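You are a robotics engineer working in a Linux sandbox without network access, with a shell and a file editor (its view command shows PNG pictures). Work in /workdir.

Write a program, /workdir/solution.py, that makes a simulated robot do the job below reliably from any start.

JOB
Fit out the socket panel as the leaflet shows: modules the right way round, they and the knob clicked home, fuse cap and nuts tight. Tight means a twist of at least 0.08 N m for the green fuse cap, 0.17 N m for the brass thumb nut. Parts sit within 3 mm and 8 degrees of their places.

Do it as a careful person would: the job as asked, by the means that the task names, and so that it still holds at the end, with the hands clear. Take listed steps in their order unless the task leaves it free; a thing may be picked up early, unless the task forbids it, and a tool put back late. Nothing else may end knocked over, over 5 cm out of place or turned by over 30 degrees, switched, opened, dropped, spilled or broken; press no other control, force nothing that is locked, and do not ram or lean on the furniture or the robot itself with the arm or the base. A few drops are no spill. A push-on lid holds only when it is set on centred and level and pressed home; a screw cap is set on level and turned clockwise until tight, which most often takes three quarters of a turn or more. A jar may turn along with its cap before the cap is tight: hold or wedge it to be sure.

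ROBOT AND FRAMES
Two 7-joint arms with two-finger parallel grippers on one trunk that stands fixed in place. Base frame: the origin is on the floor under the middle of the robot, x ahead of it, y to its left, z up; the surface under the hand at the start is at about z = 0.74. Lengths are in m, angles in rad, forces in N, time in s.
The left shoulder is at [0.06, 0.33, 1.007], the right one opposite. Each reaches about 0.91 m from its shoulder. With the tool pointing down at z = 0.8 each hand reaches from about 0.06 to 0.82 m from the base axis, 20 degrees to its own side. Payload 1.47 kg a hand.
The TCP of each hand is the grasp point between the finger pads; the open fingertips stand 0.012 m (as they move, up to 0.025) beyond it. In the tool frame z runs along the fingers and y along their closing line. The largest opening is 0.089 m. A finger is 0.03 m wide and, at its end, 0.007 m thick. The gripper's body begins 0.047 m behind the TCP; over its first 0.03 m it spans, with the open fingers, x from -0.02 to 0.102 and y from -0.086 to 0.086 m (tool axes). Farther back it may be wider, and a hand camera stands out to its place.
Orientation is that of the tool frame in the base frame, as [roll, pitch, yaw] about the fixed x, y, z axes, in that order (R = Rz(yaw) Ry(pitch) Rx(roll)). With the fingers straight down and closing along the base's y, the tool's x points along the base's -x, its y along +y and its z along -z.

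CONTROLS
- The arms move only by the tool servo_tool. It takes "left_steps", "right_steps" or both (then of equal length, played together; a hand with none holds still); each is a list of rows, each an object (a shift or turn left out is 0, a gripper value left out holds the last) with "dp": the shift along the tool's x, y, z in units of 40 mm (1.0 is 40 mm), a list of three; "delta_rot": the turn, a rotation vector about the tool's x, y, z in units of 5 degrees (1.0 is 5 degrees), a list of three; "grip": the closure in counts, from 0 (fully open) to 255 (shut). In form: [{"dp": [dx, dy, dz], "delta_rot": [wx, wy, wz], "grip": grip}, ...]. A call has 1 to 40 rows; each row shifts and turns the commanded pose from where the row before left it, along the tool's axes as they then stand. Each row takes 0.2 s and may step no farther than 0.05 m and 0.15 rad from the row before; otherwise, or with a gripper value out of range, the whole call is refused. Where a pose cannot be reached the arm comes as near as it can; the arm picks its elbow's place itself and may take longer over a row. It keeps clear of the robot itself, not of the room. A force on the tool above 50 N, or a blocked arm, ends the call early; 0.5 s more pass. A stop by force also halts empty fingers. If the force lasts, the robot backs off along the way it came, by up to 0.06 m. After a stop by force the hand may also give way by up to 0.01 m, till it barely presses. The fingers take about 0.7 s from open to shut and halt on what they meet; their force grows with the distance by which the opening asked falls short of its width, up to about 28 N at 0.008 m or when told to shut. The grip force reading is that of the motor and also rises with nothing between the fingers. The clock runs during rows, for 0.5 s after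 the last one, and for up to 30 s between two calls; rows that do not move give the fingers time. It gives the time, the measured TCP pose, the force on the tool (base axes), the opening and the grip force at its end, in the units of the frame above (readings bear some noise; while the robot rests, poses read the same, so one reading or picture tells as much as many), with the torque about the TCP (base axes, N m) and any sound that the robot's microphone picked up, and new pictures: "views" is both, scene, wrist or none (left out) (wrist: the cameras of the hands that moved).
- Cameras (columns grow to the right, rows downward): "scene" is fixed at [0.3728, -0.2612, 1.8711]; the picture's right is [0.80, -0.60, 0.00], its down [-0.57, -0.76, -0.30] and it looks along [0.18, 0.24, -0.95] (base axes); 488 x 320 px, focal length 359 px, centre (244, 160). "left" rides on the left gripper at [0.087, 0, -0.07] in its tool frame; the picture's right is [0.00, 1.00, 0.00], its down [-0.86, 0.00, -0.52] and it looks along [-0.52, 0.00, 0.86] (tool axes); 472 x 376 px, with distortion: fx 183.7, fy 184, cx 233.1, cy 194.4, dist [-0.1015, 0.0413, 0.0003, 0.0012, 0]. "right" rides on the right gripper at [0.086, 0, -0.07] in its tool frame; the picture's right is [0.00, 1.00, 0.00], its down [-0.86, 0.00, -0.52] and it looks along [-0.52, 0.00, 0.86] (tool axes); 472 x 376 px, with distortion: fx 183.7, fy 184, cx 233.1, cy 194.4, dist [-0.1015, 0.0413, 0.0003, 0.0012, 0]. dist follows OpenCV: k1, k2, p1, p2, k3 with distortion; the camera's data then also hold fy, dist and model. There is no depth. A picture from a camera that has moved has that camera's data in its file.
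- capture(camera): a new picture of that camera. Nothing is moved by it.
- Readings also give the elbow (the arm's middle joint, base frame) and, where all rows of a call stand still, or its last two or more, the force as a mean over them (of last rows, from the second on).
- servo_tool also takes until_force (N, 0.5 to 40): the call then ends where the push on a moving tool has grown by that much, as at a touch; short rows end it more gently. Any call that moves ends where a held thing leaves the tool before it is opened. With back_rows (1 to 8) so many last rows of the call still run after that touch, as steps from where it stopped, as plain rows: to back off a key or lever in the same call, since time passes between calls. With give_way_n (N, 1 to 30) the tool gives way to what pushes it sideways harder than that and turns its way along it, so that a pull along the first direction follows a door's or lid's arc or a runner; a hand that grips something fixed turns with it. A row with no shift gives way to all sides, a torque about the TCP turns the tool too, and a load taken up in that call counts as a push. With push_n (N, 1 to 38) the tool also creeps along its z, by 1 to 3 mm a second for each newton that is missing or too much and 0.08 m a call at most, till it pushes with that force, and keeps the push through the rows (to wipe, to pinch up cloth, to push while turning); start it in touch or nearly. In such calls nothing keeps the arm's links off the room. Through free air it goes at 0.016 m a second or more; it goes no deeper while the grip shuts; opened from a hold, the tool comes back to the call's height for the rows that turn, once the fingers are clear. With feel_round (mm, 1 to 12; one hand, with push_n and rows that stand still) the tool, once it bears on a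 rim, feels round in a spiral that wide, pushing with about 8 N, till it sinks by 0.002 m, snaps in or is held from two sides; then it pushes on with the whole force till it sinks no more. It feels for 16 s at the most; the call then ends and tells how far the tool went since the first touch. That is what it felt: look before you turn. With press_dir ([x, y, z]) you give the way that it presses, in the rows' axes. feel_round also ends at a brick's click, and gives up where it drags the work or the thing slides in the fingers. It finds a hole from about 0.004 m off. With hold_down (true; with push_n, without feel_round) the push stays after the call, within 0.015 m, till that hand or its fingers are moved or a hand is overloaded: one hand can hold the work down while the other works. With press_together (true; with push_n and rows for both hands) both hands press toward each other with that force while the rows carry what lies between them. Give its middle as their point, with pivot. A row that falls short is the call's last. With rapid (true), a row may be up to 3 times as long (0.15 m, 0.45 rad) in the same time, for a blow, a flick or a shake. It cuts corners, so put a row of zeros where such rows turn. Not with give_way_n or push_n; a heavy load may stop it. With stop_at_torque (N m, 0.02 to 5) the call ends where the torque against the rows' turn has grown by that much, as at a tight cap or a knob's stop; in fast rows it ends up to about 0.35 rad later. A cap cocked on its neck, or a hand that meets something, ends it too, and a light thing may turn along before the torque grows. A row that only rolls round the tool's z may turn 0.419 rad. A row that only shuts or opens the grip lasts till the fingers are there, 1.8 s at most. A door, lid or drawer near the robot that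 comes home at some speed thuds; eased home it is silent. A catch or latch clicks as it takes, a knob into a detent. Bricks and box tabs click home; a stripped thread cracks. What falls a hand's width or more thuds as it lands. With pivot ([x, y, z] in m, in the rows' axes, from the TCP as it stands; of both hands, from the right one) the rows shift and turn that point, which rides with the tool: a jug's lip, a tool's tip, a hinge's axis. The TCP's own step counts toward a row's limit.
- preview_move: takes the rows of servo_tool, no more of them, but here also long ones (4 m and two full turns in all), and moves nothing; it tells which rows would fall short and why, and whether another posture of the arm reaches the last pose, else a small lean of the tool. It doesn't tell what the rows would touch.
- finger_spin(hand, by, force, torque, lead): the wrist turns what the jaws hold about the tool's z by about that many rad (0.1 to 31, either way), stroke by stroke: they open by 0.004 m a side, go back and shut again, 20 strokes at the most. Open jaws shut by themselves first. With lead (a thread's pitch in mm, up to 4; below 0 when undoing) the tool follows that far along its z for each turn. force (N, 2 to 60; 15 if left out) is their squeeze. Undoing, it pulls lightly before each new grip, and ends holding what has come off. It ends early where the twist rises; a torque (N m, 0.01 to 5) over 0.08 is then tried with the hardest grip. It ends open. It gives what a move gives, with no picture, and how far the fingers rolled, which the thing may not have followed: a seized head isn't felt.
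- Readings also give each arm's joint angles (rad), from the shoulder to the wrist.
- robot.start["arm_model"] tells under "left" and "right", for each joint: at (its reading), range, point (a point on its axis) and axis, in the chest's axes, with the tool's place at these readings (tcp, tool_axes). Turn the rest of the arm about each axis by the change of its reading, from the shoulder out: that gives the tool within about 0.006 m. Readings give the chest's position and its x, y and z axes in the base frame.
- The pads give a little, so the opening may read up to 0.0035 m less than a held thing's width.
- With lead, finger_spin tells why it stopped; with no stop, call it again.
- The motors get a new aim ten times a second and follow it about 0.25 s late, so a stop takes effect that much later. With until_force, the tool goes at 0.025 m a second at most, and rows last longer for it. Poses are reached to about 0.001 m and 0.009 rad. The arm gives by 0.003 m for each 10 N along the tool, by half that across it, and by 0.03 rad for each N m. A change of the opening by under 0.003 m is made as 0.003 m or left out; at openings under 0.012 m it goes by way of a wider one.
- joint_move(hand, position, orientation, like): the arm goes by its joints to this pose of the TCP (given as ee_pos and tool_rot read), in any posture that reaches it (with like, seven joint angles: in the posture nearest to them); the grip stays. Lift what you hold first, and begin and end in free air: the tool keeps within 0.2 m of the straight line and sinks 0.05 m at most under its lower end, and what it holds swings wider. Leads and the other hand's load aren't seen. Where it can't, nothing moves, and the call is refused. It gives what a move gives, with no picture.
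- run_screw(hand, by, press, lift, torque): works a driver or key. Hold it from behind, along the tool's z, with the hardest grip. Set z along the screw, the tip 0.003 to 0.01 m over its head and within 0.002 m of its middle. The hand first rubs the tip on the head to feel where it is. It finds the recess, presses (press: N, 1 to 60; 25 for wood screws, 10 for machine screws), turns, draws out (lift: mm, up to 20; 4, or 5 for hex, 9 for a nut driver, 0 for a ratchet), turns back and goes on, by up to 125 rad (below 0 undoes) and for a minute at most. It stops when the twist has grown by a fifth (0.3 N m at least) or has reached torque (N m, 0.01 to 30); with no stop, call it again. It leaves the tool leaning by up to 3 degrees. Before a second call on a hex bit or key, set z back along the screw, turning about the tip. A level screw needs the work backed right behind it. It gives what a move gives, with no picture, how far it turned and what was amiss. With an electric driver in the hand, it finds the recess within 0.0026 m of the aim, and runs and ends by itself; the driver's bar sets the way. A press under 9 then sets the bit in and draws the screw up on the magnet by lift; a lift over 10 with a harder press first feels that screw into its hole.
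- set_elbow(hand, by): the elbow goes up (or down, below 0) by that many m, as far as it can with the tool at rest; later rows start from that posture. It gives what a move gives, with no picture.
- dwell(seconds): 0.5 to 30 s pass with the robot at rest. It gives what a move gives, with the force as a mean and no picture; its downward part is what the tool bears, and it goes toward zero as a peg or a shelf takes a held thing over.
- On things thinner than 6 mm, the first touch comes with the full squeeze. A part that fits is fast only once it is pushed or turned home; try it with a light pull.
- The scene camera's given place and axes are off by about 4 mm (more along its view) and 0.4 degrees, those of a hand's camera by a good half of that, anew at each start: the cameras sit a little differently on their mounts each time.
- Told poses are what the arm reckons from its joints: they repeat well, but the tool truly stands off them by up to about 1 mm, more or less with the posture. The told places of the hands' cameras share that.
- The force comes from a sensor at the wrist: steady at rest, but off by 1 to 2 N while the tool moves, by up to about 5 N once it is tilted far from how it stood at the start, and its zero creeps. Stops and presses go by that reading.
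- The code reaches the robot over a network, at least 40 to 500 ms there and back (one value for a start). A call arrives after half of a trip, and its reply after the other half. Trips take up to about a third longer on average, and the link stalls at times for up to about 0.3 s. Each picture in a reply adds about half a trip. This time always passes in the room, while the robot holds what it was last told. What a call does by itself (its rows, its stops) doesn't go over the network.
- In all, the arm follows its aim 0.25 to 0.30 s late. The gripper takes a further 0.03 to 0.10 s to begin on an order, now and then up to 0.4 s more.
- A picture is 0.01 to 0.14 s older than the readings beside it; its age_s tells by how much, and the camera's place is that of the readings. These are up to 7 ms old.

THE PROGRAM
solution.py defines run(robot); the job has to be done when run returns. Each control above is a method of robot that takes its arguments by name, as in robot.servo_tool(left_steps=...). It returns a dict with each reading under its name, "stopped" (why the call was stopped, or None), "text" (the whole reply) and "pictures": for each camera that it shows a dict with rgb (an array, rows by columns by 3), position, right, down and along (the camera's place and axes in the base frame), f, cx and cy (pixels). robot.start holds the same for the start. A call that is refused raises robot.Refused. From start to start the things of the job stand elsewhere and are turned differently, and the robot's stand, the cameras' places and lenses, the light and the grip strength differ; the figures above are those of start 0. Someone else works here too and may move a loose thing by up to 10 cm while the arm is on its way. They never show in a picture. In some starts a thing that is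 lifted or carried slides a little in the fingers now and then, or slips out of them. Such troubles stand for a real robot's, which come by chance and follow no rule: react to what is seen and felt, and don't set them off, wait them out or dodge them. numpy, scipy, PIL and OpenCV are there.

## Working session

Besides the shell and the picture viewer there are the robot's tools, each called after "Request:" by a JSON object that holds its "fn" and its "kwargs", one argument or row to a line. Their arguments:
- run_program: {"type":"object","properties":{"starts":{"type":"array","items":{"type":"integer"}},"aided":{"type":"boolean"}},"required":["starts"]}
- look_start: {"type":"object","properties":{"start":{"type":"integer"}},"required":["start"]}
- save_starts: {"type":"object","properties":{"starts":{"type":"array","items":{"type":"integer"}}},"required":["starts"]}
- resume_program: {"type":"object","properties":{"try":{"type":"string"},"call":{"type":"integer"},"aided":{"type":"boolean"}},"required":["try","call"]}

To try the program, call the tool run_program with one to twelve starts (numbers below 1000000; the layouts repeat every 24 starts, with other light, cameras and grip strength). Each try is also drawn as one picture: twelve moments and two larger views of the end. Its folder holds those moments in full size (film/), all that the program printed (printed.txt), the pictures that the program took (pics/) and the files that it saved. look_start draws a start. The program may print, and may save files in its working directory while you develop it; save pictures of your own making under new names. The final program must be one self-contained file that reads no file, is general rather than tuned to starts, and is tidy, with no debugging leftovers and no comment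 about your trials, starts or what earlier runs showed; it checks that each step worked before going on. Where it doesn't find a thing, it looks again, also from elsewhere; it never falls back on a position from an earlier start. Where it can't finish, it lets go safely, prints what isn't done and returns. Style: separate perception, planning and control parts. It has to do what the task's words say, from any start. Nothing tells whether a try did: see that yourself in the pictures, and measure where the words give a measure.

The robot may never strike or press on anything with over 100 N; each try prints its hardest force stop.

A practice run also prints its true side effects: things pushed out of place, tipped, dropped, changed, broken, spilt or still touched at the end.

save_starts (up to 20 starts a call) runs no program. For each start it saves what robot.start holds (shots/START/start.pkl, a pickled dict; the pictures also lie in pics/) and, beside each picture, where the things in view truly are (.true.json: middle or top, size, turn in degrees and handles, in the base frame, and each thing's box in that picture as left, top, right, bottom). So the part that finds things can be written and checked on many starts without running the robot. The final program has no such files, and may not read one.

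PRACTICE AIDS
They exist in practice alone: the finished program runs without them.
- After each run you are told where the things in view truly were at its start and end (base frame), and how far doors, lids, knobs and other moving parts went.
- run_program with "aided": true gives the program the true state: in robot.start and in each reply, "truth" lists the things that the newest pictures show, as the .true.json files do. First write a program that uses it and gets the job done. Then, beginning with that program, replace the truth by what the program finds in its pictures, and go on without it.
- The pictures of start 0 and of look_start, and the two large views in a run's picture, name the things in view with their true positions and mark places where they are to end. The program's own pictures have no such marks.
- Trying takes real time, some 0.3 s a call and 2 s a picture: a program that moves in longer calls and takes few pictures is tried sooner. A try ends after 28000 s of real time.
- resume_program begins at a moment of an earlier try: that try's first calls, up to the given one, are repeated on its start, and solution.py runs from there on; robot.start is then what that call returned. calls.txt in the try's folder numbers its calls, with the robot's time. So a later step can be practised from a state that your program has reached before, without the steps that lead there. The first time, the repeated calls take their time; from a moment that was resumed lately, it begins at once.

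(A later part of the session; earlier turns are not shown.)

Request:
{"fn": "run_program", "kwargs": {
  "starts": [24,25,26,27,28,29,30,31,19,20],
  "aided": true
}}

```text
start 24: the program ran to its end; ended at 1910 s after 1073 calls; force stops 0; side effects: panel switch2 on the floor; picture: runs/027_start24/film.png
truly, at the start (base frame, m): white cartridge fuse middle [0.719, 0.272, 0.76], turned 122.0 degrees; narrow cover plate middle [0.682, -0.01, 0.756], turned -90.0 degrees; wide cover plate middle [0.762, -0.01, 0.756], turned -90.0 degrees; white socket module middle [0.443, -0.286, 0.756], turned -91.0 degrees; white socket module middle [0.586, -0.395, 0.756], turned -94.0 degrees; white socket module middle [0.613, -0.328, 0.756], turned -126.0 degrees; grey charger module middle [0.624, -0.466, 0.756], turned -134.0 degrees; blue timer module middle [0.685, -0.307, 0.761], turned -82.0 degrees; white switch module middle [0.454, 0.239, 0.757], turned -102.0 degrees; white switch module middle [0.532, 0.363, 0.751], turned 172.0 degrees; white switch module middle [0.584, 0.215, 0.751], turned 62.0 degrees; white switch module middle [0.61, 0.349, 0.751], turned 48.0 degrees; red switch module middle [0.637, 0.28, 0.757], turned -94.0 degrees; amber pilot light middle [0.388, 0.081, 0.749], turned 170.0 degrees; black timer knob middle [0.685, -0.397, 0.748], turned 81.0 degrees; green fuse cap middle [0.765, 0.337, 0.754], turned 122.0 degrees
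truly, at the end (base frame, m): narrow cover plate middle [0.529, -0.029, 0.774], turned -90.0 degrees; wide cover plate middle [0.596, -0.029, 0.774], turned -90.0 degrees; white socket module middle [0.596, -0.001, 0.77], turned -90.0 degrees; white socket module middle [0.596, -0.115, 0.77], turned -90.0 degrees; white socket module middle [0.596, -0.058, 0.77], turned -90.0 degrees; grey charger module middle [0.596, -0.172, 0.77], turned -89.0 degrees; blue timer module middle [0.596, 0.056, 0.775], turned -90.0 degrees; white switch module middle [0.529, -0.172, 0.772], turned -90.0 degrees; white switch module middle [0.529, -0.115, 0.771], turned -90.0 degrees; white switch module middle [0.529, -0.058, 0.771], turned -90.0 degrees; red switch module middle [0.529, 0.113, 0.771], turned -90.0 degrees; amber pilot light middle [0.529, 0.056, 0.771], turned 90.0 degrees; black timer knob middle [0.596, 0.056, 0.795], turned 109.0 degrees; green fuse cap middle [0.596, 0.113, 0.793], turned 111.0 degrees; brass thumb nut middle [0.529, -0.22, 0.784], turned 58.0 degrees; brass thumb nut middle [0.596, -0.22, 0.784], turned -143.0 degrees
[587] SKIP the white switch was not found
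[1073] Not fitted: white switch.
done 19 calls 1073 views 185 clock 1910.5 real 1751 elbow y -0.3799 retries 4

start 25: the program ran to its end; ended at 1485 s after 786 calls; force stops 0; side effects: none; picture: runs/027_start25/film.png
truly, at the start (base frame, m): narrow cover plate middle [0.7, -0.03, 0.756], turned -90.0 degrees; wide cover plate middle [0.78, -0.03, 0.756], turned -90.0 degrees; white socket module middle [0.48, -0.328, 0.756], turned -71.0 degrees; white socket module middle [0.54, -0.409, 0.756], turned -101.0 degrees; white socket module middle [0.613, -0.317, 0.756], turned -90.0 degrees; grey charger module middle [0.544, -0.511, 0.756], turned -131.0 degrees; blue timer module middle [0.621, -0.383, 0.761], turned -109.0 degrees; white switch module middle [0.509, 0.284, 0.757], turned -66.0 degrees; white switch module middle [0.584, 0.383, 0.751], turned -106.0 degrees; white switch module middle [0.602, 0.227, 0.751], turned 45.0 degrees; white switch module middle [0.647, 0.343, 0.757], turned -74.0 degrees; red switch module middle [0.667, 0.213, 0.751], turned -172.0 degrees; amber pilot light middle [0.649, 0.038, 0.749], turned -135.0 degrees; black timer knob middle [0.621, -0.443, 0.748], turned 95.0 degrees; green fuse cap middle [0.626, 0.291, 0.754], turned -22.0 degrees; brass thumb nut middle [0.747, -0.28, 0.746], turned 66.0 degrees
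truly, at the end (base frame, m): narrow cover plate middle [0.529, -0.03, 0.774], turned -90.0 degrees; wide cover plate middle [0.596, -0.029, 0.774], turned -90.0 degrees; white socket module middle [0.596, -0.001, 0.77], turned -90.0 degrees; white socket module middle [0.596, -0.115, 0.77], turned -90.0 degrees; white socket module middle [0.596, -0.058, 0.77], turned -90.0 degrees; grey charger module middle [0.596, -0.172, 0.77], turned -89.0 degrees; blue timer module middle [0.596, 0.056, 0.775], turned -90.0 degrees; white switch module middle [0.529, -0.172, 0.771], turned -90.0 degrees; white switch module middle [0.529, -0.001, 0.771], turned -90.0 degrees; white switch module middle [0.529, -0.115, 0.771], turned -90.0 degrees; white switch module middle [0.529, -0.058, 0.771], turned -90.0 degrees; red switch module middle [0.529, 0.113, 0.771], turned -90.0 degrees; amber pilot light middle [0.529, 0.056, 0.772], turned -46.0 degrees; black timer knob middle [0.596, 0.056, 0.795], turned 136.0 degrees; green fuse cap middle [0.596, 0.113, 0.793], turned -29.0 degrees; brass thumb nut middle [0.596, -0.22, 0.784], turned 151.0 degrees
[786] The panel is fitted out.
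done 20 calls 786 views 81 clock 1484.7 real 1392 elbow y -0.3889 retries 1

start 26: the program ran to its end; ended at 1554 s after 847 calls; force stops 0; side effects: none; picture: runs/027_start26/film.png
truly, at the start (base frame, m): white cartridge fuse middle [0.715, 0.233, 0.76], turned 111.0 degrees; narrow cover plate middle [0.7, -0.08, 0.756], turned -90.0 degrees; wide cover plate middle [0.78, -0.08, 0.756], turned -90.0 degrees; white socket module middle [0.412, -0.363, 0.756], turned -85.0 degrees; white socket module middle [0.511, -0.346, 0.756], turned -93.0 degrees; white socket module middle [0.602, -0.387, 0.756], turned -57.0 degrees; grey charger module middle [0.604, -0.492, 0.756], turned 145.0 degrees; blue timer module middle [0.671, -0.395, 0.761], turned -95.0 degrees; white switch module middle [0.466, 0.2, 0.757], turned -127.0 degrees; white switch module middle [0.48, 0.306, 0.751], turned 81.0 degrees; white switch module middle [0.537, 0.192, 0.751], turned 48.0 degrees; white switch module middle [0.683, 0.297, 0.751], turned 69.0 degrees; red switch module middle [0.642, 0.195, 0.751], turned 48.0 degrees; amber pilot light middle [0.42, 0.302, 0.749], turned -114.0 degrees; black timer knob middle [0.725, -0.496, 0.748], turned -1.0 degrees; green fuse cap middle [0.86, 0.179, 0.754], turned -61.0 degrees
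truly, at the end (base frame, m): narrow cover plate middle [0.53, -0.08, 0.774], turned -90.0 degrees; wide cover plate middle [0.596, -0.079, 0.774], turned -90.0 degrees; white socket module middle [0.596, -0.051, 0.77], turned -90.0 degrees; grey charger module middle [0.596, -0.222, 0.77], turned -89.0 degrees; blue timer module middle [0.596, 0.006, 0.775], turned -90.0 degrees; white switch module middle [0.529, -0.165, 0.772], turned -90.0 degrees; white switch module middle [0.529, -0.108, 0.772], turned -90.0 degrees; white switch module middle [0.529, -0.222, 0.772], turned -90.0 degrees; white switch module middle [0.529, -0.051, 0.772], turned -90.0 degrees; red switch module middle [0.529, 0.063, 0.772], turned -90.0 degrees; amber pilot light middle [0.529, 0.006, 0.771], turned 106.0 degrees; black timer knob middle [0.596, 0.006, 0.795], turned -15.0 degrees; green fuse cap middle [0.596, 0.063, 0.793], turned -130.0 degrees; brass thumb nut middle [0.529, -0.27, 0.784], turned 81.0 degrees; brass thumb nut middle [0.529, 0.11, 0.784], turned 133.0 degrees; brass thumb nut middle [0.596, -0.27, 0.784], turned 174.0 degrees
[847] The panel is fitted out.
done 20 calls 847 views 85 clock 1554.0 real 1443 elbow y -0.3982 retries 2

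start 27: the program ran to its end; ended at 1665 s after 862 calls; force stops 1, the hardest at 50 N; side effects: none; picture: runs/027_start27/film.png
truly, at the start (base frame, m): white cartridge fuse middle [0.778, 0.363, 0.76], turned 76.0 degrees; narrow cover plate middle [0.695, 0.105, 0.756], turned -88.0 degrees; wide cover plate middle [0.775, 0.108, 0.756], turned -88.0 degrees; white socket module middle [0.507, -0.144, 0.756], turned -55.0 degrees; white socket module middle [0.454, -0.247, 0.756], turned -128.0 degrees; white socket module middle [0.599, -0.161, 0.756], turned 80.0 degrees; grey charger module middle [0.622, -0.246, 0.756], turned 148.0 degrees; blue timer module middle [0.69, -0.151, 0.761], turned -53.0 degrees; white switch module middle [0.456, 0.296, 0.757], turned -61.0 degrees; white switch module middle [0.474, 0.391, 0.757], turned -57.0 degrees; white switch module middle [0.577, 0.404, 0.757], turned -92.0 degrees; white switch module middle [0.521, 0.463, 0.757], turned -78.0 degrees; red switch module middle [0.643, 0.379, 0.757], turned -98.0 degrees; amber pilot light middle [0.516, 0.343, 0.749], turned -21.0 degrees; black timer knob middle [0.672, -0.357, 0.748], turned -67.0 degrees; green fuse cap middle [0.771, 0.465, 0.754], turned -35.0 degrees
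truly, at the end (base frame, m): narrow cover plate middle [0.529, 0.121, 0.774], turned -90.0 degrees; wide cover plate middle [0.596, 0.121, 0.774], turned -90.0 degrees; white socket module middle [0.596, 0.149, 0.77], turned -90.0 degrees; white socket module middle [0.596, 0.091, 0.77], turned -90.0 degrees; white socket module middle [0.596, 0.035, 0.77], turned -90.0 degrees; grey charger module middle [0.596, -0.022, 0.77], turned -90.0 degrees; blue timer module middle [0.596, 0.206, 0.775], turned -90.0 degrees; white switch module middle [0.529, -0.022, 0.771], turned -90.0 degrees; white switch module middle [0.529, 0.034, 0.771], turned -89.0 degrees; white switch module middle [0.529, 0.092, 0.771], turned -90.0 degrees; white switch module middle [0.529, 0.149, 0.771], turned -90.0 degrees; red switch module middle [0.529, 0.263, 0.772], turned -90.0 degrees; amber pilot light middle [0.374, -0.04, 0.756], turned -40.0 degrees; black timer knob middle [0.596, 0.206, 0.795], turned 5.0 degrees; green fuse cap middle [0.596, 0.263, 0.793], turned -28.0 degrees; brass thumb nut middle [0.596, -0.07, 0.784], turned 141.0 degrees
[402] SKIP the pilot light at 86 mm in the narrow row could not be fitted
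[862] Not fitted: pilot light.
done 19 calls 862 views 86 clock 1665.1 real 1530 elbow y -0.339 retries 14

start 28: the program ran to its end; ended at 1678 s after 857 calls; force stops 0; side effects: none; picture: runs/027_start28/film.png
truly, at the start (base frame, m): narrow cover plate middle [0.684, -0.076, 0.756], turned -89.0 degrees; wide cover plate middle [0.764, -0.075, 0.756], turned -89.0 degrees; white socket module middle [0.521, -0.377, 0.756], turned -112.0 degrees; white socket module middle [0.434, -0.34, 0.756], turned -4.0 degrees; white socket module middle [0.588, -0.384, 0.756], turned -90.0 degrees; grey charger module middle [0.568, -0.537, 0.756], turned -9.0 degrees; blue timer module middle [0.67, -0.389, 0.761], turned -89.0 degrees; white switch module middle [0.401, 0.067, 0.757], turned -113.0 degrees; white switch module middle [0.428, 0.125, 0.757], turned -55.0 degrees; white switch module middle [0.499, 0.224, 0.751], turned -134.0 degrees; white switch module middle [0.518, 0.284, 0.757], turned -91.0 degrees; red switch module middle [0.643, 0.182, 0.751], turned -29.0 degrees; amber pilot light middle [0.782, 0.2, 0.749], turned -2.0 degrees; black timer knob middle [0.66, -0.48, 0.748], turned -65.0 degrees; green fuse cap middle [0.765, 0.272, 0.754], turned -169.0 degrees; brass thumb nut middle [0.78, -0.335, 0.746], turned 33.0 degrees
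truly, at the end (base frame, m): narrow cover plate middle [0.529, -0.079, 0.774], turned -90.0 degrees; wide cover plate middle [0.596, -0.08, 0.774], turned -90.0 degrees; white socket module middle [0.596, -0.108, 0.77], turned -90.0 degrees; white socket module middle [0.596, -0.051, 0.77], turned -90.0 degrees; white socket module middle [0.596, -0.165, 0.77], turned -90.0 degrees; grey charger module middle [0.596, -0.222, 0.77], turned -90.0 degrees; blue timer module middle [0.596, 0.006, 0.775], turned -90.0 degrees; white switch module middle [0.529, -0.222, 0.771], turned -90.0 degrees; white switch module middle [0.529, -0.051, 0.771], turned -90.0 degrees; white switch module middle [0.529, -0.165, 0.771], turned -90.0 degrees; white switch module middle [0.529, -0.108, 0.771], turned -90.0 degrees; red switch module middle [0.529, 0.063, 0.771], turned -90.0 degrees; amber pilot light middle [0.529, 0.006, 0.771], turned -49.0 degrees; black timer knob middle [0.596, 0.006, 0.795], turned -17.0 degrees; green fuse cap middle [0.596, 0.063, 0.793], turned 169.0 degrees; brass thumb nut middle [0.529, -0.27, 0.784], turned 38.0 degrees
[857] The panel is fitted out.
done 20 calls 857 views 104 clock 1677.6 real 1524 elbow y -0.4021 retries 2

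start 29: the program ran to its end; ended at 1440 s after 770 calls; force stops 1, the hardest at 50 N; side effects: none; picture: runs/027_start29/film.png
truly, at the start (base frame, m): narrow cover plate middle [0.707, 0.022, 0.756], turned -87.0 degrees; wide cover plate middle [0.787, 0.026, 0.756], turned -87.0 degrees; white socket module middle [0.549, -0.291, 0.756], turned -103.0 degrees; white socket module middle [0.437, -0.413, 0.756], turned -31.0 degrees; white socket module middle [0.621, -0.252, 0.756], turned -180.0 degrees; grey charger module middle [0.694, -0.441, 0.756], turned 176.0 degrees; blue timer module middle [0.688, -0.239, 0.761], turned -147.0 degrees; white switch module middle [0.425, 0.228, 0.757], turned -88.0 degrees; white switch module middle [0.518, 0.4, 0.751], turned -109.0 degrees; white switch module middle [0.575, 0.298, 0.757], turned -65.0 degrees; white switch module middle [0.491, 0.284, 0.751], turned -102.0 degrees; red switch module middle [0.696, 0.323, 0.757], turned -110.0 degrees; amber pilot light middle [0.878, 0.324, 0.749], turned -122.0 degrees; black timer knob middle [0.559, -0.376, 0.748], turned 83.0 degrees; green fuse cap middle [0.918, 0.372, 0.754], turned 175.0 degrees; brass thumb nut middle [0.675, -0.299, 0.746], turned 83.0 degrees
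truly, at the end (base frame, m): narrow cover plate middle [0.529, 0.02, 0.774], turned -90.0 degrees; wide cover plate middle [0.596, 0.02, 0.774], turned -90.0 degrees; white socket module middle [0.596, 0.049, 0.77], turned -90.0 degrees; white socket module middle [0.596, -0.065, 0.77], turned -90.0 degrees; white socket module middle [0.596, -0.008, 0.77], turned -90.0 degrees; grey charger module middle [0.596, -0.122, 0.77], turned -90.0 degrees; blue timer module middle [0.596, 0.106, 0.775], turned -90.0 degrees; white switch module middle [0.529, -0.122, 0.772], turned -90.0 degrees; white switch module middle [0.529, 0.049, 0.771], turned -90.0 degrees; white switch module middle [0.529, -0.008, 0.771], turned -90.0 degrees; white switch module middle [0.529, -0.065, 0.771], turned -89.0 degrees; red switch module middle [0.529, 0.163, 0.771], turned -90.0 degrees; amber pilot light middle [0.529, 0.106, 0.771], turned -46.0 degrees; black timer knob middle [0.596, 0.106, 0.795], turned 125.0 degrees; green fuse cap middle [0.596, 0.163, 0.793], turned 91.0 degrees; brass thumb nut middle [0.529, -0.17, 0.784], turned 91.0 degrees
[770] The panel is fitted out.
done 20 calls 770 views 71 clock 1439.9 real 1344 elbow y -0.3741 retries None

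start 30: the program ran to its end; ended at 1500 s after 758 calls; force stops 0; side effects: none; picture: runs/027_start30/film.png
truly, at the start (base frame, m): white cartridge fuse middle [0.793, 0.298, 0.76], turned 80.0 degrees; narrow cover plate middle [0.707, 0.024, 0.756], turned -95.0 degrees; wide cover plate middle [0.787, 0.017, 0.756], turned -95.0 degrees; white socket module middle [0.509, -0.241, 0.756], turned -102.0 degrees; white socket module middle [0.397, -0.272, 0.756], turned -92.0 degrees; white socket module middle [0.581, -0.298, 0.756], turned -114.0 degrees; grey charger module middle [0.59, -0.406, 0.756], turned 95.0 degrees; blue timer module middle [0.669, -0.226, 0.761], turned -76.0 degrees; white switch module middle [0.406, 0.242, 0.757], turned -68.0 degrees; white switch module middle [0.418, 0.443, 0.751], turned -102.0 degrees; white switch module middle [0.52, 0.323, 0.757], turned -86.0 degrees; white switch module middle [0.622, 0.389, 0.757], turned -101.0 degrees; red switch module middle [0.729, 0.298, 0.751], turned 133.0 degrees; amber pilot light middle [0.466, 0.184, 0.749], turned -100.0 degrees; black timer knob middle [0.781, -0.34, 0.748], turned 118.0 degrees; green fuse cap middle [0.72, 0.415, 0.754], turned 67.0 degrees
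truly, at the end (base frame, m): narrow cover plate middle [0.529, 0.02, 0.774], turned -90.0 degrees; wide cover plate middle [0.596, 0.02, 0.774], turned -90.0 degrees; white socket module middle [0.596, 0.048, 0.77], turned -90.0 degrees; white socket module middle [0.596, -0.009, 0.77], turned -90.0 degrees; white socket module middle [0.596, -0.065, 0.77], turned -89.0 degrees; grey charger module middle [0.596, -0.123, 0.77], turned -90.0 degrees; blue timer module middle [0.596, 0.106, 0.775], turned -90.0 degrees; white switch module middle [0.529, -0.122, 0.771], turned -90.0 degrees; white switch module middle [0.529, -0.009, 0.771], turned -90.0 degrees; white switch module middle [0.529, -0.065, 0.771], turned -90.0 degrees; white switch module middle [0.529, 0.049, 0.771], turned -90.0 degrees; red switch module middle [0.529, 0.163, 0.771], turned -89.0 degrees; amber pilot light middle [0.529, 0.106, 0.771], turned 76.0 degrees; black timer knob middle [0.596, 0.106, 0.795], turned 175.0 degrees; green fuse cap middle [0.596, 0.163, 0.793], turned 88.0 degrees; brass thumb nut middle [0.529, -0.17, 0.784], turned 127.0 degrees
[758] The panel is fitted out.
done 20 calls 758 views 74 clock 1499.8 real 1427 elbow y -0.3531 retries 1

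start 31: the program ran to its end; ended at 2309 s after 1110 calls; force stops 0; side effects: none; picture: runs/027_start31/film.png
truly, at the start (base frame, m): white cartridge fuse middle [0.685, 0.338, 0.76], turned 119.0 degrees; narrow cover plate middle [0.687, 0.012, 0.756], turned -88.0 degrees; wide cover plate middle [0.767, 0.015, 0.756], turned -88.0 degrees; white socket module middle [0.448, -0.203, 0.756], turned -114.0 degrees; white socket module middle [0.497, -0.376, 0.756], turned -92.0 degrees; white socket module middle [0.609, -0.268, 0.756], turned -119.0 degrees; grey charger module middle [0.644, -0.425, 0.756], turned -51.0 degrees; blue timer module middle [0.692, -0.258, 0.761], turned -95.0 degrees; white switch module middle [0.48, 0.267, 0.757], turned -85.0 degrees; white switch module middle [0.428, 0.382, 0.751], turned -64.0 degrees; white switch module middle [0.541, 0.291, 0.751], turned 60.0 degrees; white switch module middle [0.536, 0.364, 0.757], turned -125.0 degrees; red switch module middle [0.712, 0.267, 0.751], turned -31.0 degrees; amber pilot light middle [0.446, 0.187, 0.749], turned 150.0 degrees; black timer knob middle [0.759, -0.357, 0.748], turned 139.0 degrees; green fuse cap middle [0.703, 0.399, 0.754], turned 104.0 degrees
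truly, at the end (base frame, m): narrow cover plate middle [0.528, 0.02, 0.774], turned -90.0 degrees; wide cover plate middle [0.596, 0.02, 0.774], turned -90.0 degrees; white socket module middle [0.596, 0.048, 0.77], turned -90.0 degrees; white socket module middle [0.596, -0.066, 0.77], turned -90.0 degrees; white socket module middle [0.596, -0.009, 0.77], turned -90.0 degrees; grey charger module middle [0.596, -0.123, 0.77], turned -90.0 degrees; blue timer module middle [0.596, 0.105, 0.775], turned -90.0 degrees; white switch module middle [0.529, -0.123, 0.771], turned -90.0 degrees; white switch module middle [0.529, -0.009, 0.771], turned -90.0 degrees; white switch module middle [0.529, -0.066, 0.771], turned -90.0 degrees; white switch module middle [0.529, 0.049, 0.771], turned -90.0 degrees; red switch module middle [0.529, 0.162, 0.771], turned -89.0 degrees; black timer knob middle [0.596, 0.105, 0.795], turned -180.0 degrees; green fuse cap middle [0.596, 0.162, 0.793], turned 123.0 degrees; brass thumb nut middle [0.529, -0.17, 0.784], turned -83.0 degrees; brass thumb nut middle [0.596, -0.17, 0.784], turned 95.0 degrees
[1107] SKIP the thumb nut was not found
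[1109] Not fitted: thumb nut.
done 19 calls 1109 views 198 clock 2308.7 real 1887 elbow y -0.3741 retries 8

start 19: the program ran to its end; ended at 1472 s after 722 calls; force stops 0; side effects: none; picture: runs/027_start19/film.png
truly, at the start (base frame, m): narrow cover plate middle [0.721, 0.039, 0.756], turned -90.0 degrees; wide cover plate middle [0.801, 0.039, 0.756], turned -90.0 degrees; white socket module middle [0.445, -0.224, 0.756], turned -97.0 degrees; white socket module middle [0.437, -0.345, 0.756], turned -113.0 degrees; white socket module middle [0.564, -0.274, 0.756], turned -56.0 degrees; grey charger module middle [0.52, -0.445, 0.756], turned 39.0 degrees; blue timer module middle [0.675, -0.227, 0.761], turned -43.0 degrees; white switch module middle [0.514, 0.322, 0.757], turned -76.0 degrees; white switch module middle [0.425, 0.317, 0.751], turned 0.0 degrees; white switch module middle [0.573, 0.306, 0.757], turned -113.0 degrees; white switch module middle [0.569, 0.402, 0.757], turned -115.0 degrees; red switch module middle [0.711, 0.291, 0.757], turned -74.0 degrees; amber pilot light middle [0.641, 0.291, 0.749], turned -147.0 degrees; black timer knob middle [0.682, -0.302, 0.748], turned -136.0 degrees; green fuse cap middle [0.713, 0.36, 0.754], turned 90.0 degrees; brass thumb nut middle [0.782, -0.214, 0.746], turned 104.0 degrees
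truly, at the end (base frame, m): narrow cover plate middle [0.529, 0.02, 0.774], turned -90.0 degrees; wide cover plate middle [0.596, 0.02, 0.774], turned -90.0 degrees; white socket module middle [0.596, 0.049, 0.77], turned -90.0 degrees; white socket module middle [0.596, -0.065, 0.77], turned -90.0 degrees; white socket module middle [0.596, -0.008, 0.77], turned -90.0 degrees; grey charger module middle [0.596, -0.122, 0.77], turned -90.0 degrees; blue timer module middle [0.596, 0.106, 0.775], turned -90.0 degrees; white switch module middle [0.529, -0.065, 0.771], turned -90.0 degrees; white switch module middle [0.529, -0.122, 0.771], turned -90.0 degrees; white switch module middle [0.529, -0.008, 0.771], turned -90.0 degrees; white switch module middle [0.529, 0.049, 0.771], turned -90.0 degrees; red switch module middle [0.529, 0.163, 0.771], turned -90.0 degrees; amber pilot light middle [0.529, 0.106, 0.771], turned 90.0 degrees; black timer knob middle [0.596, 0.106, 0.795], turned -90.0 degrees; green fuse cap middle [0.596, 0.163, 0.793], turned 80.0 degrees; brass thumb nut middle [0.596, -0.17, 0.784], turned 125.0 degrees
[722] The panel is fitted out.
done 20 calls 722 views 71 clock 1472.1 real 1376 elbow y -0.369 retries 1

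start 20: the program ran to its end; ended at 1520 s after 835 calls; force stops 0; side effects: none; picture: runs/027_start20/film.png
truly, at the start (base frame, m): narrow cover plate middle [0.7, 0.07, 0.756], turned -90.0 degrees; wide cover plate middle [0.78, 0.07, 0.756], turned -90.0 degrees; white socket module middle [0.426, -0.103, 0.756], turned -90.0 degrees; white socket module middle [0.566, -0.343, 0.756], turned -111.0 degrees; white socket module middle [0.559, -0.207, 0.756], turned -65.0 degrees; grey charger module middle [0.46, -0.276, 0.756], turned -73.0 degrees; blue timer module middle [0.673, -0.271, 0.761], turned -94.0 degrees; white switch module middle [0.422, 0.275, 0.757], turned -112.0 degrees; white switch module middle [0.52, 0.359, 0.751], turned -24.0 degrees; white switch module middle [0.589, 0.343, 0.757], turned -76.0 degrees; white switch module middle [0.714, 0.332, 0.757], turned -64.0 degrees; red switch module middle [0.655, 0.316, 0.751], turned 78.0 degrees; amber pilot light middle [0.649, 0.477, 0.749], turned 14.0 degrees; black timer knob middle [0.682, -0.393, 0.748], turned 20.0 degrees; green fuse cap middle [0.826, 0.439, 0.754], turned -73.0 degrees; brass thumb nut middle [0.781, -0.177, 0.746], turned -52.0 degrees
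truly, at the end (base frame, m): narrow cover plate middle [0.529, 0.069, 0.774], turned -90.0 degrees; wide cover plate middle [0.596, 0.069, 0.774], turned -90.0 degrees; white socket module middle [0.596, 0.098, 0.77], turned -90.0 degrees; white socket module middle [0.596, -0.016, 0.77], turned -90.0 degrees; white socket module middle [0.596, 0.041, 0.77], turned -90.0 degrees; grey charger module middle [0.596, -0.072, 0.77], turned -90.0 degrees; blue timer module middle [0.596, 0.156, 0.775], turned -90.0 degrees; white switch module middle [0.529, -0.073, 0.771], turned -90.0 degrees; white switch module middle [0.529, -0.016, 0.771], turned -90.0 degrees; white switch module middle [0.529, 0.042, 0.771], turned -90.0 degrees; white switch module middle [0.529, 0.099, 0.771], turned -90.0 degrees; red switch module middle [0.529, 0.212, 0.771], turned -90.0 degrees; amber pilot light middle [0.529, 0.156, 0.77], turned -3.0 degrees; black timer knob middle [0.596, 0.156, 0.795], turned 93.0 degrees; green fuse cap middle [0.596, 0.212, 0.793], turned -54.0 degrees; brass thumb nut middle [0.596, -0.12, 0.784], turned -17.0 degrees
[835] The panel is fitted out.
done 20 calls 835 views 81 clock 1520.0 real 1431 elbow y -0.3543 retries 1
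```

```bash
cd /workdir && wc -l src/*.py && ls runs | tail -30 && grep -n "PRINT\|SEARCHED\|PLAN" runs/027_start24/log.txt | cut -c1-220
```

```text
   195 src/10_head.py
   142 src/15_things.py
    34 src/17_hand.py
   205 src/20_view.py
    92 src/25_panel.py
   356 src/27_parts.py
   145 src/29_bench.py
   411 src/30_plan.py
   166 src/40_control.py
   459 src/50_job.py
  2205 total
020_start5
021_start5
022_start16
023_start16
023_start17
023_start18
023_start19
023_start20
023_start21
023_start22
023_start23
024_start17
025_start0
025_start1
025_start2
025_start3
026_start4
026_start5
026_start6
026_start7
027_start19
027_start20
027_start24
027_start25
027_start26
027_start27
027_start28
027_start29
027_start30
027_start31
47:[30 47s] PLAN right (443.9 -285.5 783.1 tw-1 ln-0) w42/56  -> (596.3 -1.0 797.1 tw-0 ln-0) SEATS 0.04
78:[51 103s] PLAN right (613.4 -328.3 783.1 tw54 ln-0) w42/56  -> (596.3 -58.0 797.1 tw90 ln-0) SEATS 0.05
108:[71 132s] PLAN right (585.8 -394.7 783.1 tw86 ln-0) w42/56  -> (596.3 -115.0 797.1 tw90 ln0) SEATS 0.06
139:[92 168s] PLAN right (623.5 -466.8 783.1 tw46 ln-0) w42/56  -> (596.3 -172.0 797.1 tw90 ln0) SEATS 0.05
170:[113 198s] PLAN right (685.2 -307.4 783.1 tw98 ln-0) w42/56  -> (596.3 56.0 797.1 tw90 ln0) SEATS 0.09
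206:[138 232s] PLAN left (458.1 238.9 784.3 tw-12 ln-0) w22/36  -> (534.3 -172.0 798.3 tw-0 ln-0) SEATS 1.44
247:[165 274s] PLAN left (586.4 221.7 767.1 tw63 ln-0) w32/46  -> (406.3 -43.5 767.1 tw-45 ln-0) relay 2.26
273:[185 303s] PLAN right (395.8 -33.4 770.0 tw135 ln-18) w32/46  -> (347.7 -18.4 765.6 tw105 ln72) relay 1.25
287:[194 317s] PRINT Trying again: the right arm was stopped in row 1 (right hand): the held thing left the tool.
306:[206 334s] SEARCHED white switch  [('0.53', '', array([608.1, 348.2, 751. ]), 'TRUE-err [-0.6  0.7 -0. ] yaw 48.0 tilt 90 foot 0.74'), ('0.52', '', array([532. , 363.6, 751. ]), 'TRUE-err [0.3 2.5 0. ] yaw 172.0 tilt
314:[209 340s] PLAN right (399.5 -30.7 770.0 tw115 ln-18) w32/46  -> (347.7 -58.4 765.6 tw105 ln72) relay 1.26
327:[218 352s] PRINT Trying again: the right arm was stopped (right hand): the held thing left the tool.
459:[297 508s] SEARCHED white switch  [('0.53', '', array([608.1, 348.2, 751. ]), 'TRUE-err [-0.6  0.7 -0. ] yaw 48.0 tilt 90 foot 0.74'), ('0.52', '', array([532. , 363.6, 751. ]), 'TRUE-err [0.3 2.5 0. ] yaw 172.0 tilt
473:[304 521s] PLAN left (524.6 364.2 769.3 tw-8 ln10) w32/46  -> (397.5 -34.7 769.3 tw-45 ln10) relay 2.25
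501:[326 551s] PLAN right (396.0 -33.2 770.0 tw135 ln-18) w32/46  -> (347.7 -98.4 765.6 tw105 ln72) relay 1.32
526:[344 577s] PLAN right (342.8 -79.9 784.3 tw15 ln-0) w22/36  -> (529.3 -115.0 798.3 tw-0 ln-0) SEATS 0.03
565:[369 613s] PLAN left (603.5 342.7 769.3 tw49 ln10) w32/46  -> (399.0 -33.5 769.3 tw-60 ln10) relay 2.27
591:[389 638s] PLAN right (408.2 -49.1 770.0 tw-60 ln-18) w32/46  -> (347.7 -18.4 765.6 tw105 ln72) relay 1.26
604:[397 649s] PRINT Trying again: the right arm was stopped in row 2 (right hand): the held thing left the tool.
623:[409 669s] SEARCHED white switch  [('0.47', '', array([402.7, -38.2, 751. ]), 'TRUE-err [-0.4  1.1  0. ] yaw -62.0 tilt 90 foot 0.74')]
629:[411 673s] PLAN right (407.3 -47.3 770.0 tw-61 ln-18) w32/46  -> (347.7 -18.4 765.6 tw105 ln72) relay 1.86
653:[428 701s] PLAN right (342.8 -0.2 784.3 tw15 ln-0) w22/36  -> (529.3 -58.0 798.3 tw-0 ln0) SEATS 0.02
757:[495 819s] SEARCHED white switch  []
833:[541 909s] SEARCHED white switch  []
909:[587 998s] SEARCHED white switch  []
910:[587 998s] PRINT SKIP the white switch was not found
920:[591 1007s] PLAN left (378.8 83.0 770.3 tw169 ln-18) w18/32  -> (348.3 20.5 765.6 tw255 ln72) relay 1.45
944:[609 1030s] PLAN left (343.2 0.0 783.9 tw-45 ln0) w18/32  -> (529.3 56.0 797.9 tw-30 ln-0) SEATS 0.01
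975:[629 1058s] PLAN left (636.0 280.9 784.3 tw-4 ln-0) w22/36  -> (529.3 113.0 798.3 tw-0 ln0) SEATS 0.02
1006:[649 1082s] PLAN right (685.5 -397.0 768.3 tw-1 ln-0) w24/38  -> (596.3 56.0 815.3 tw30 ln-0) SEATS 0.06
1043:[674 1119s] PLAN left (715.1 272.6 791.8 tw2 ln10) w6/20  -> (592.9 113.9 817.8 tw-15 ln10) SEATS 0.05
1079:[697 1150s] PLAN left (763.8 337.1 777.3 tw1 ln-0) w25/39  -> (596.3 113.0 816.3 tw-15 ln-0) SEATS 0.17
1130:[730 1221s] PLAN right (682.1 -9.1 776.6 tw90 ln-0) w46/60  -> (529.3 -29.5 794.6 tw90 ln-0) SEATS 0.08
1163:[752 1252s] PLAN right (761.5 -9.4 782.0 tw-0 ln20) w13/27  -> (677.6 -9.1 782.0 tw-0 ln20) relay 1.54
1185:[768 1272s] PLAN right (678.9 -9.2 775.2 tw90 ln-0) w56/70  -> (596.3 -29.5 793.2 tw90 ln0) SEATS 0.69
1194:[773 1280s] PRINT Trying again: the fingers met something on their way to the wide plate.
1196:[774 1281s] PLAN left (678.9 -5.8 777.1 tw270 ln8) w56/70  -> (596.3 -26.8 795.1 tw270 ln8) SEATS 0.70
1224:[791 1306s] PLAN right (776.7 -281.6 769.0 tw-29 ln10) w25/39  -> (400.3 -2.5 769.0 tw45 ln10) relay 1.07
1253:[813 1336s] PLAN right (403.2 -0.8 768.3 tw45 ln-0) w25/39  -> (529.3 -219.5 806.3 tw15 ln0) SEATS 0.01
1324:[860 1454s] PLAN right (787.6 -391.2 769.0 tw-1 ln10) w25/39  -> (400.3 -2.5 769.0 tw45 ln10) relay 1.09
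1352:[882 1480s] PLAN right (403.0 0.7 768.3 tw45 ln0) w25/39  -> (596.3 -219.5 806.3 tw90 ln-0) SEATS 0.03
1423:[929 1598s] PLAN right (883.5 -343.5 769.3 tw31 ln50) w25/39  -> (377.0 -7.3 769.3 tw120 ln50) relay 1.56
1453:[953 1630s] PLAN left (373.4 0.7 768.3 tw-45 ln0) w25/39  -> (529.3 160.5 806.3 tw-15 ln0) SEATS 0.01
1525:[1000 1752s] PLAN right (863.3 -425.9 770.9 tw0 ln30) w25/39  -> (403.8 -3.9 770.9 tw105 ln30) relay 1.25
1556:[1024 1785s] PLAN left (403.2 0.4 768.3 tw-45 ln-0) w25/39  -> (596.3 160.5 806.3 tw-60 ln-0) SEATS 0.02
1630:[1073 1910s] PRINT Not fitted: white switch.
```

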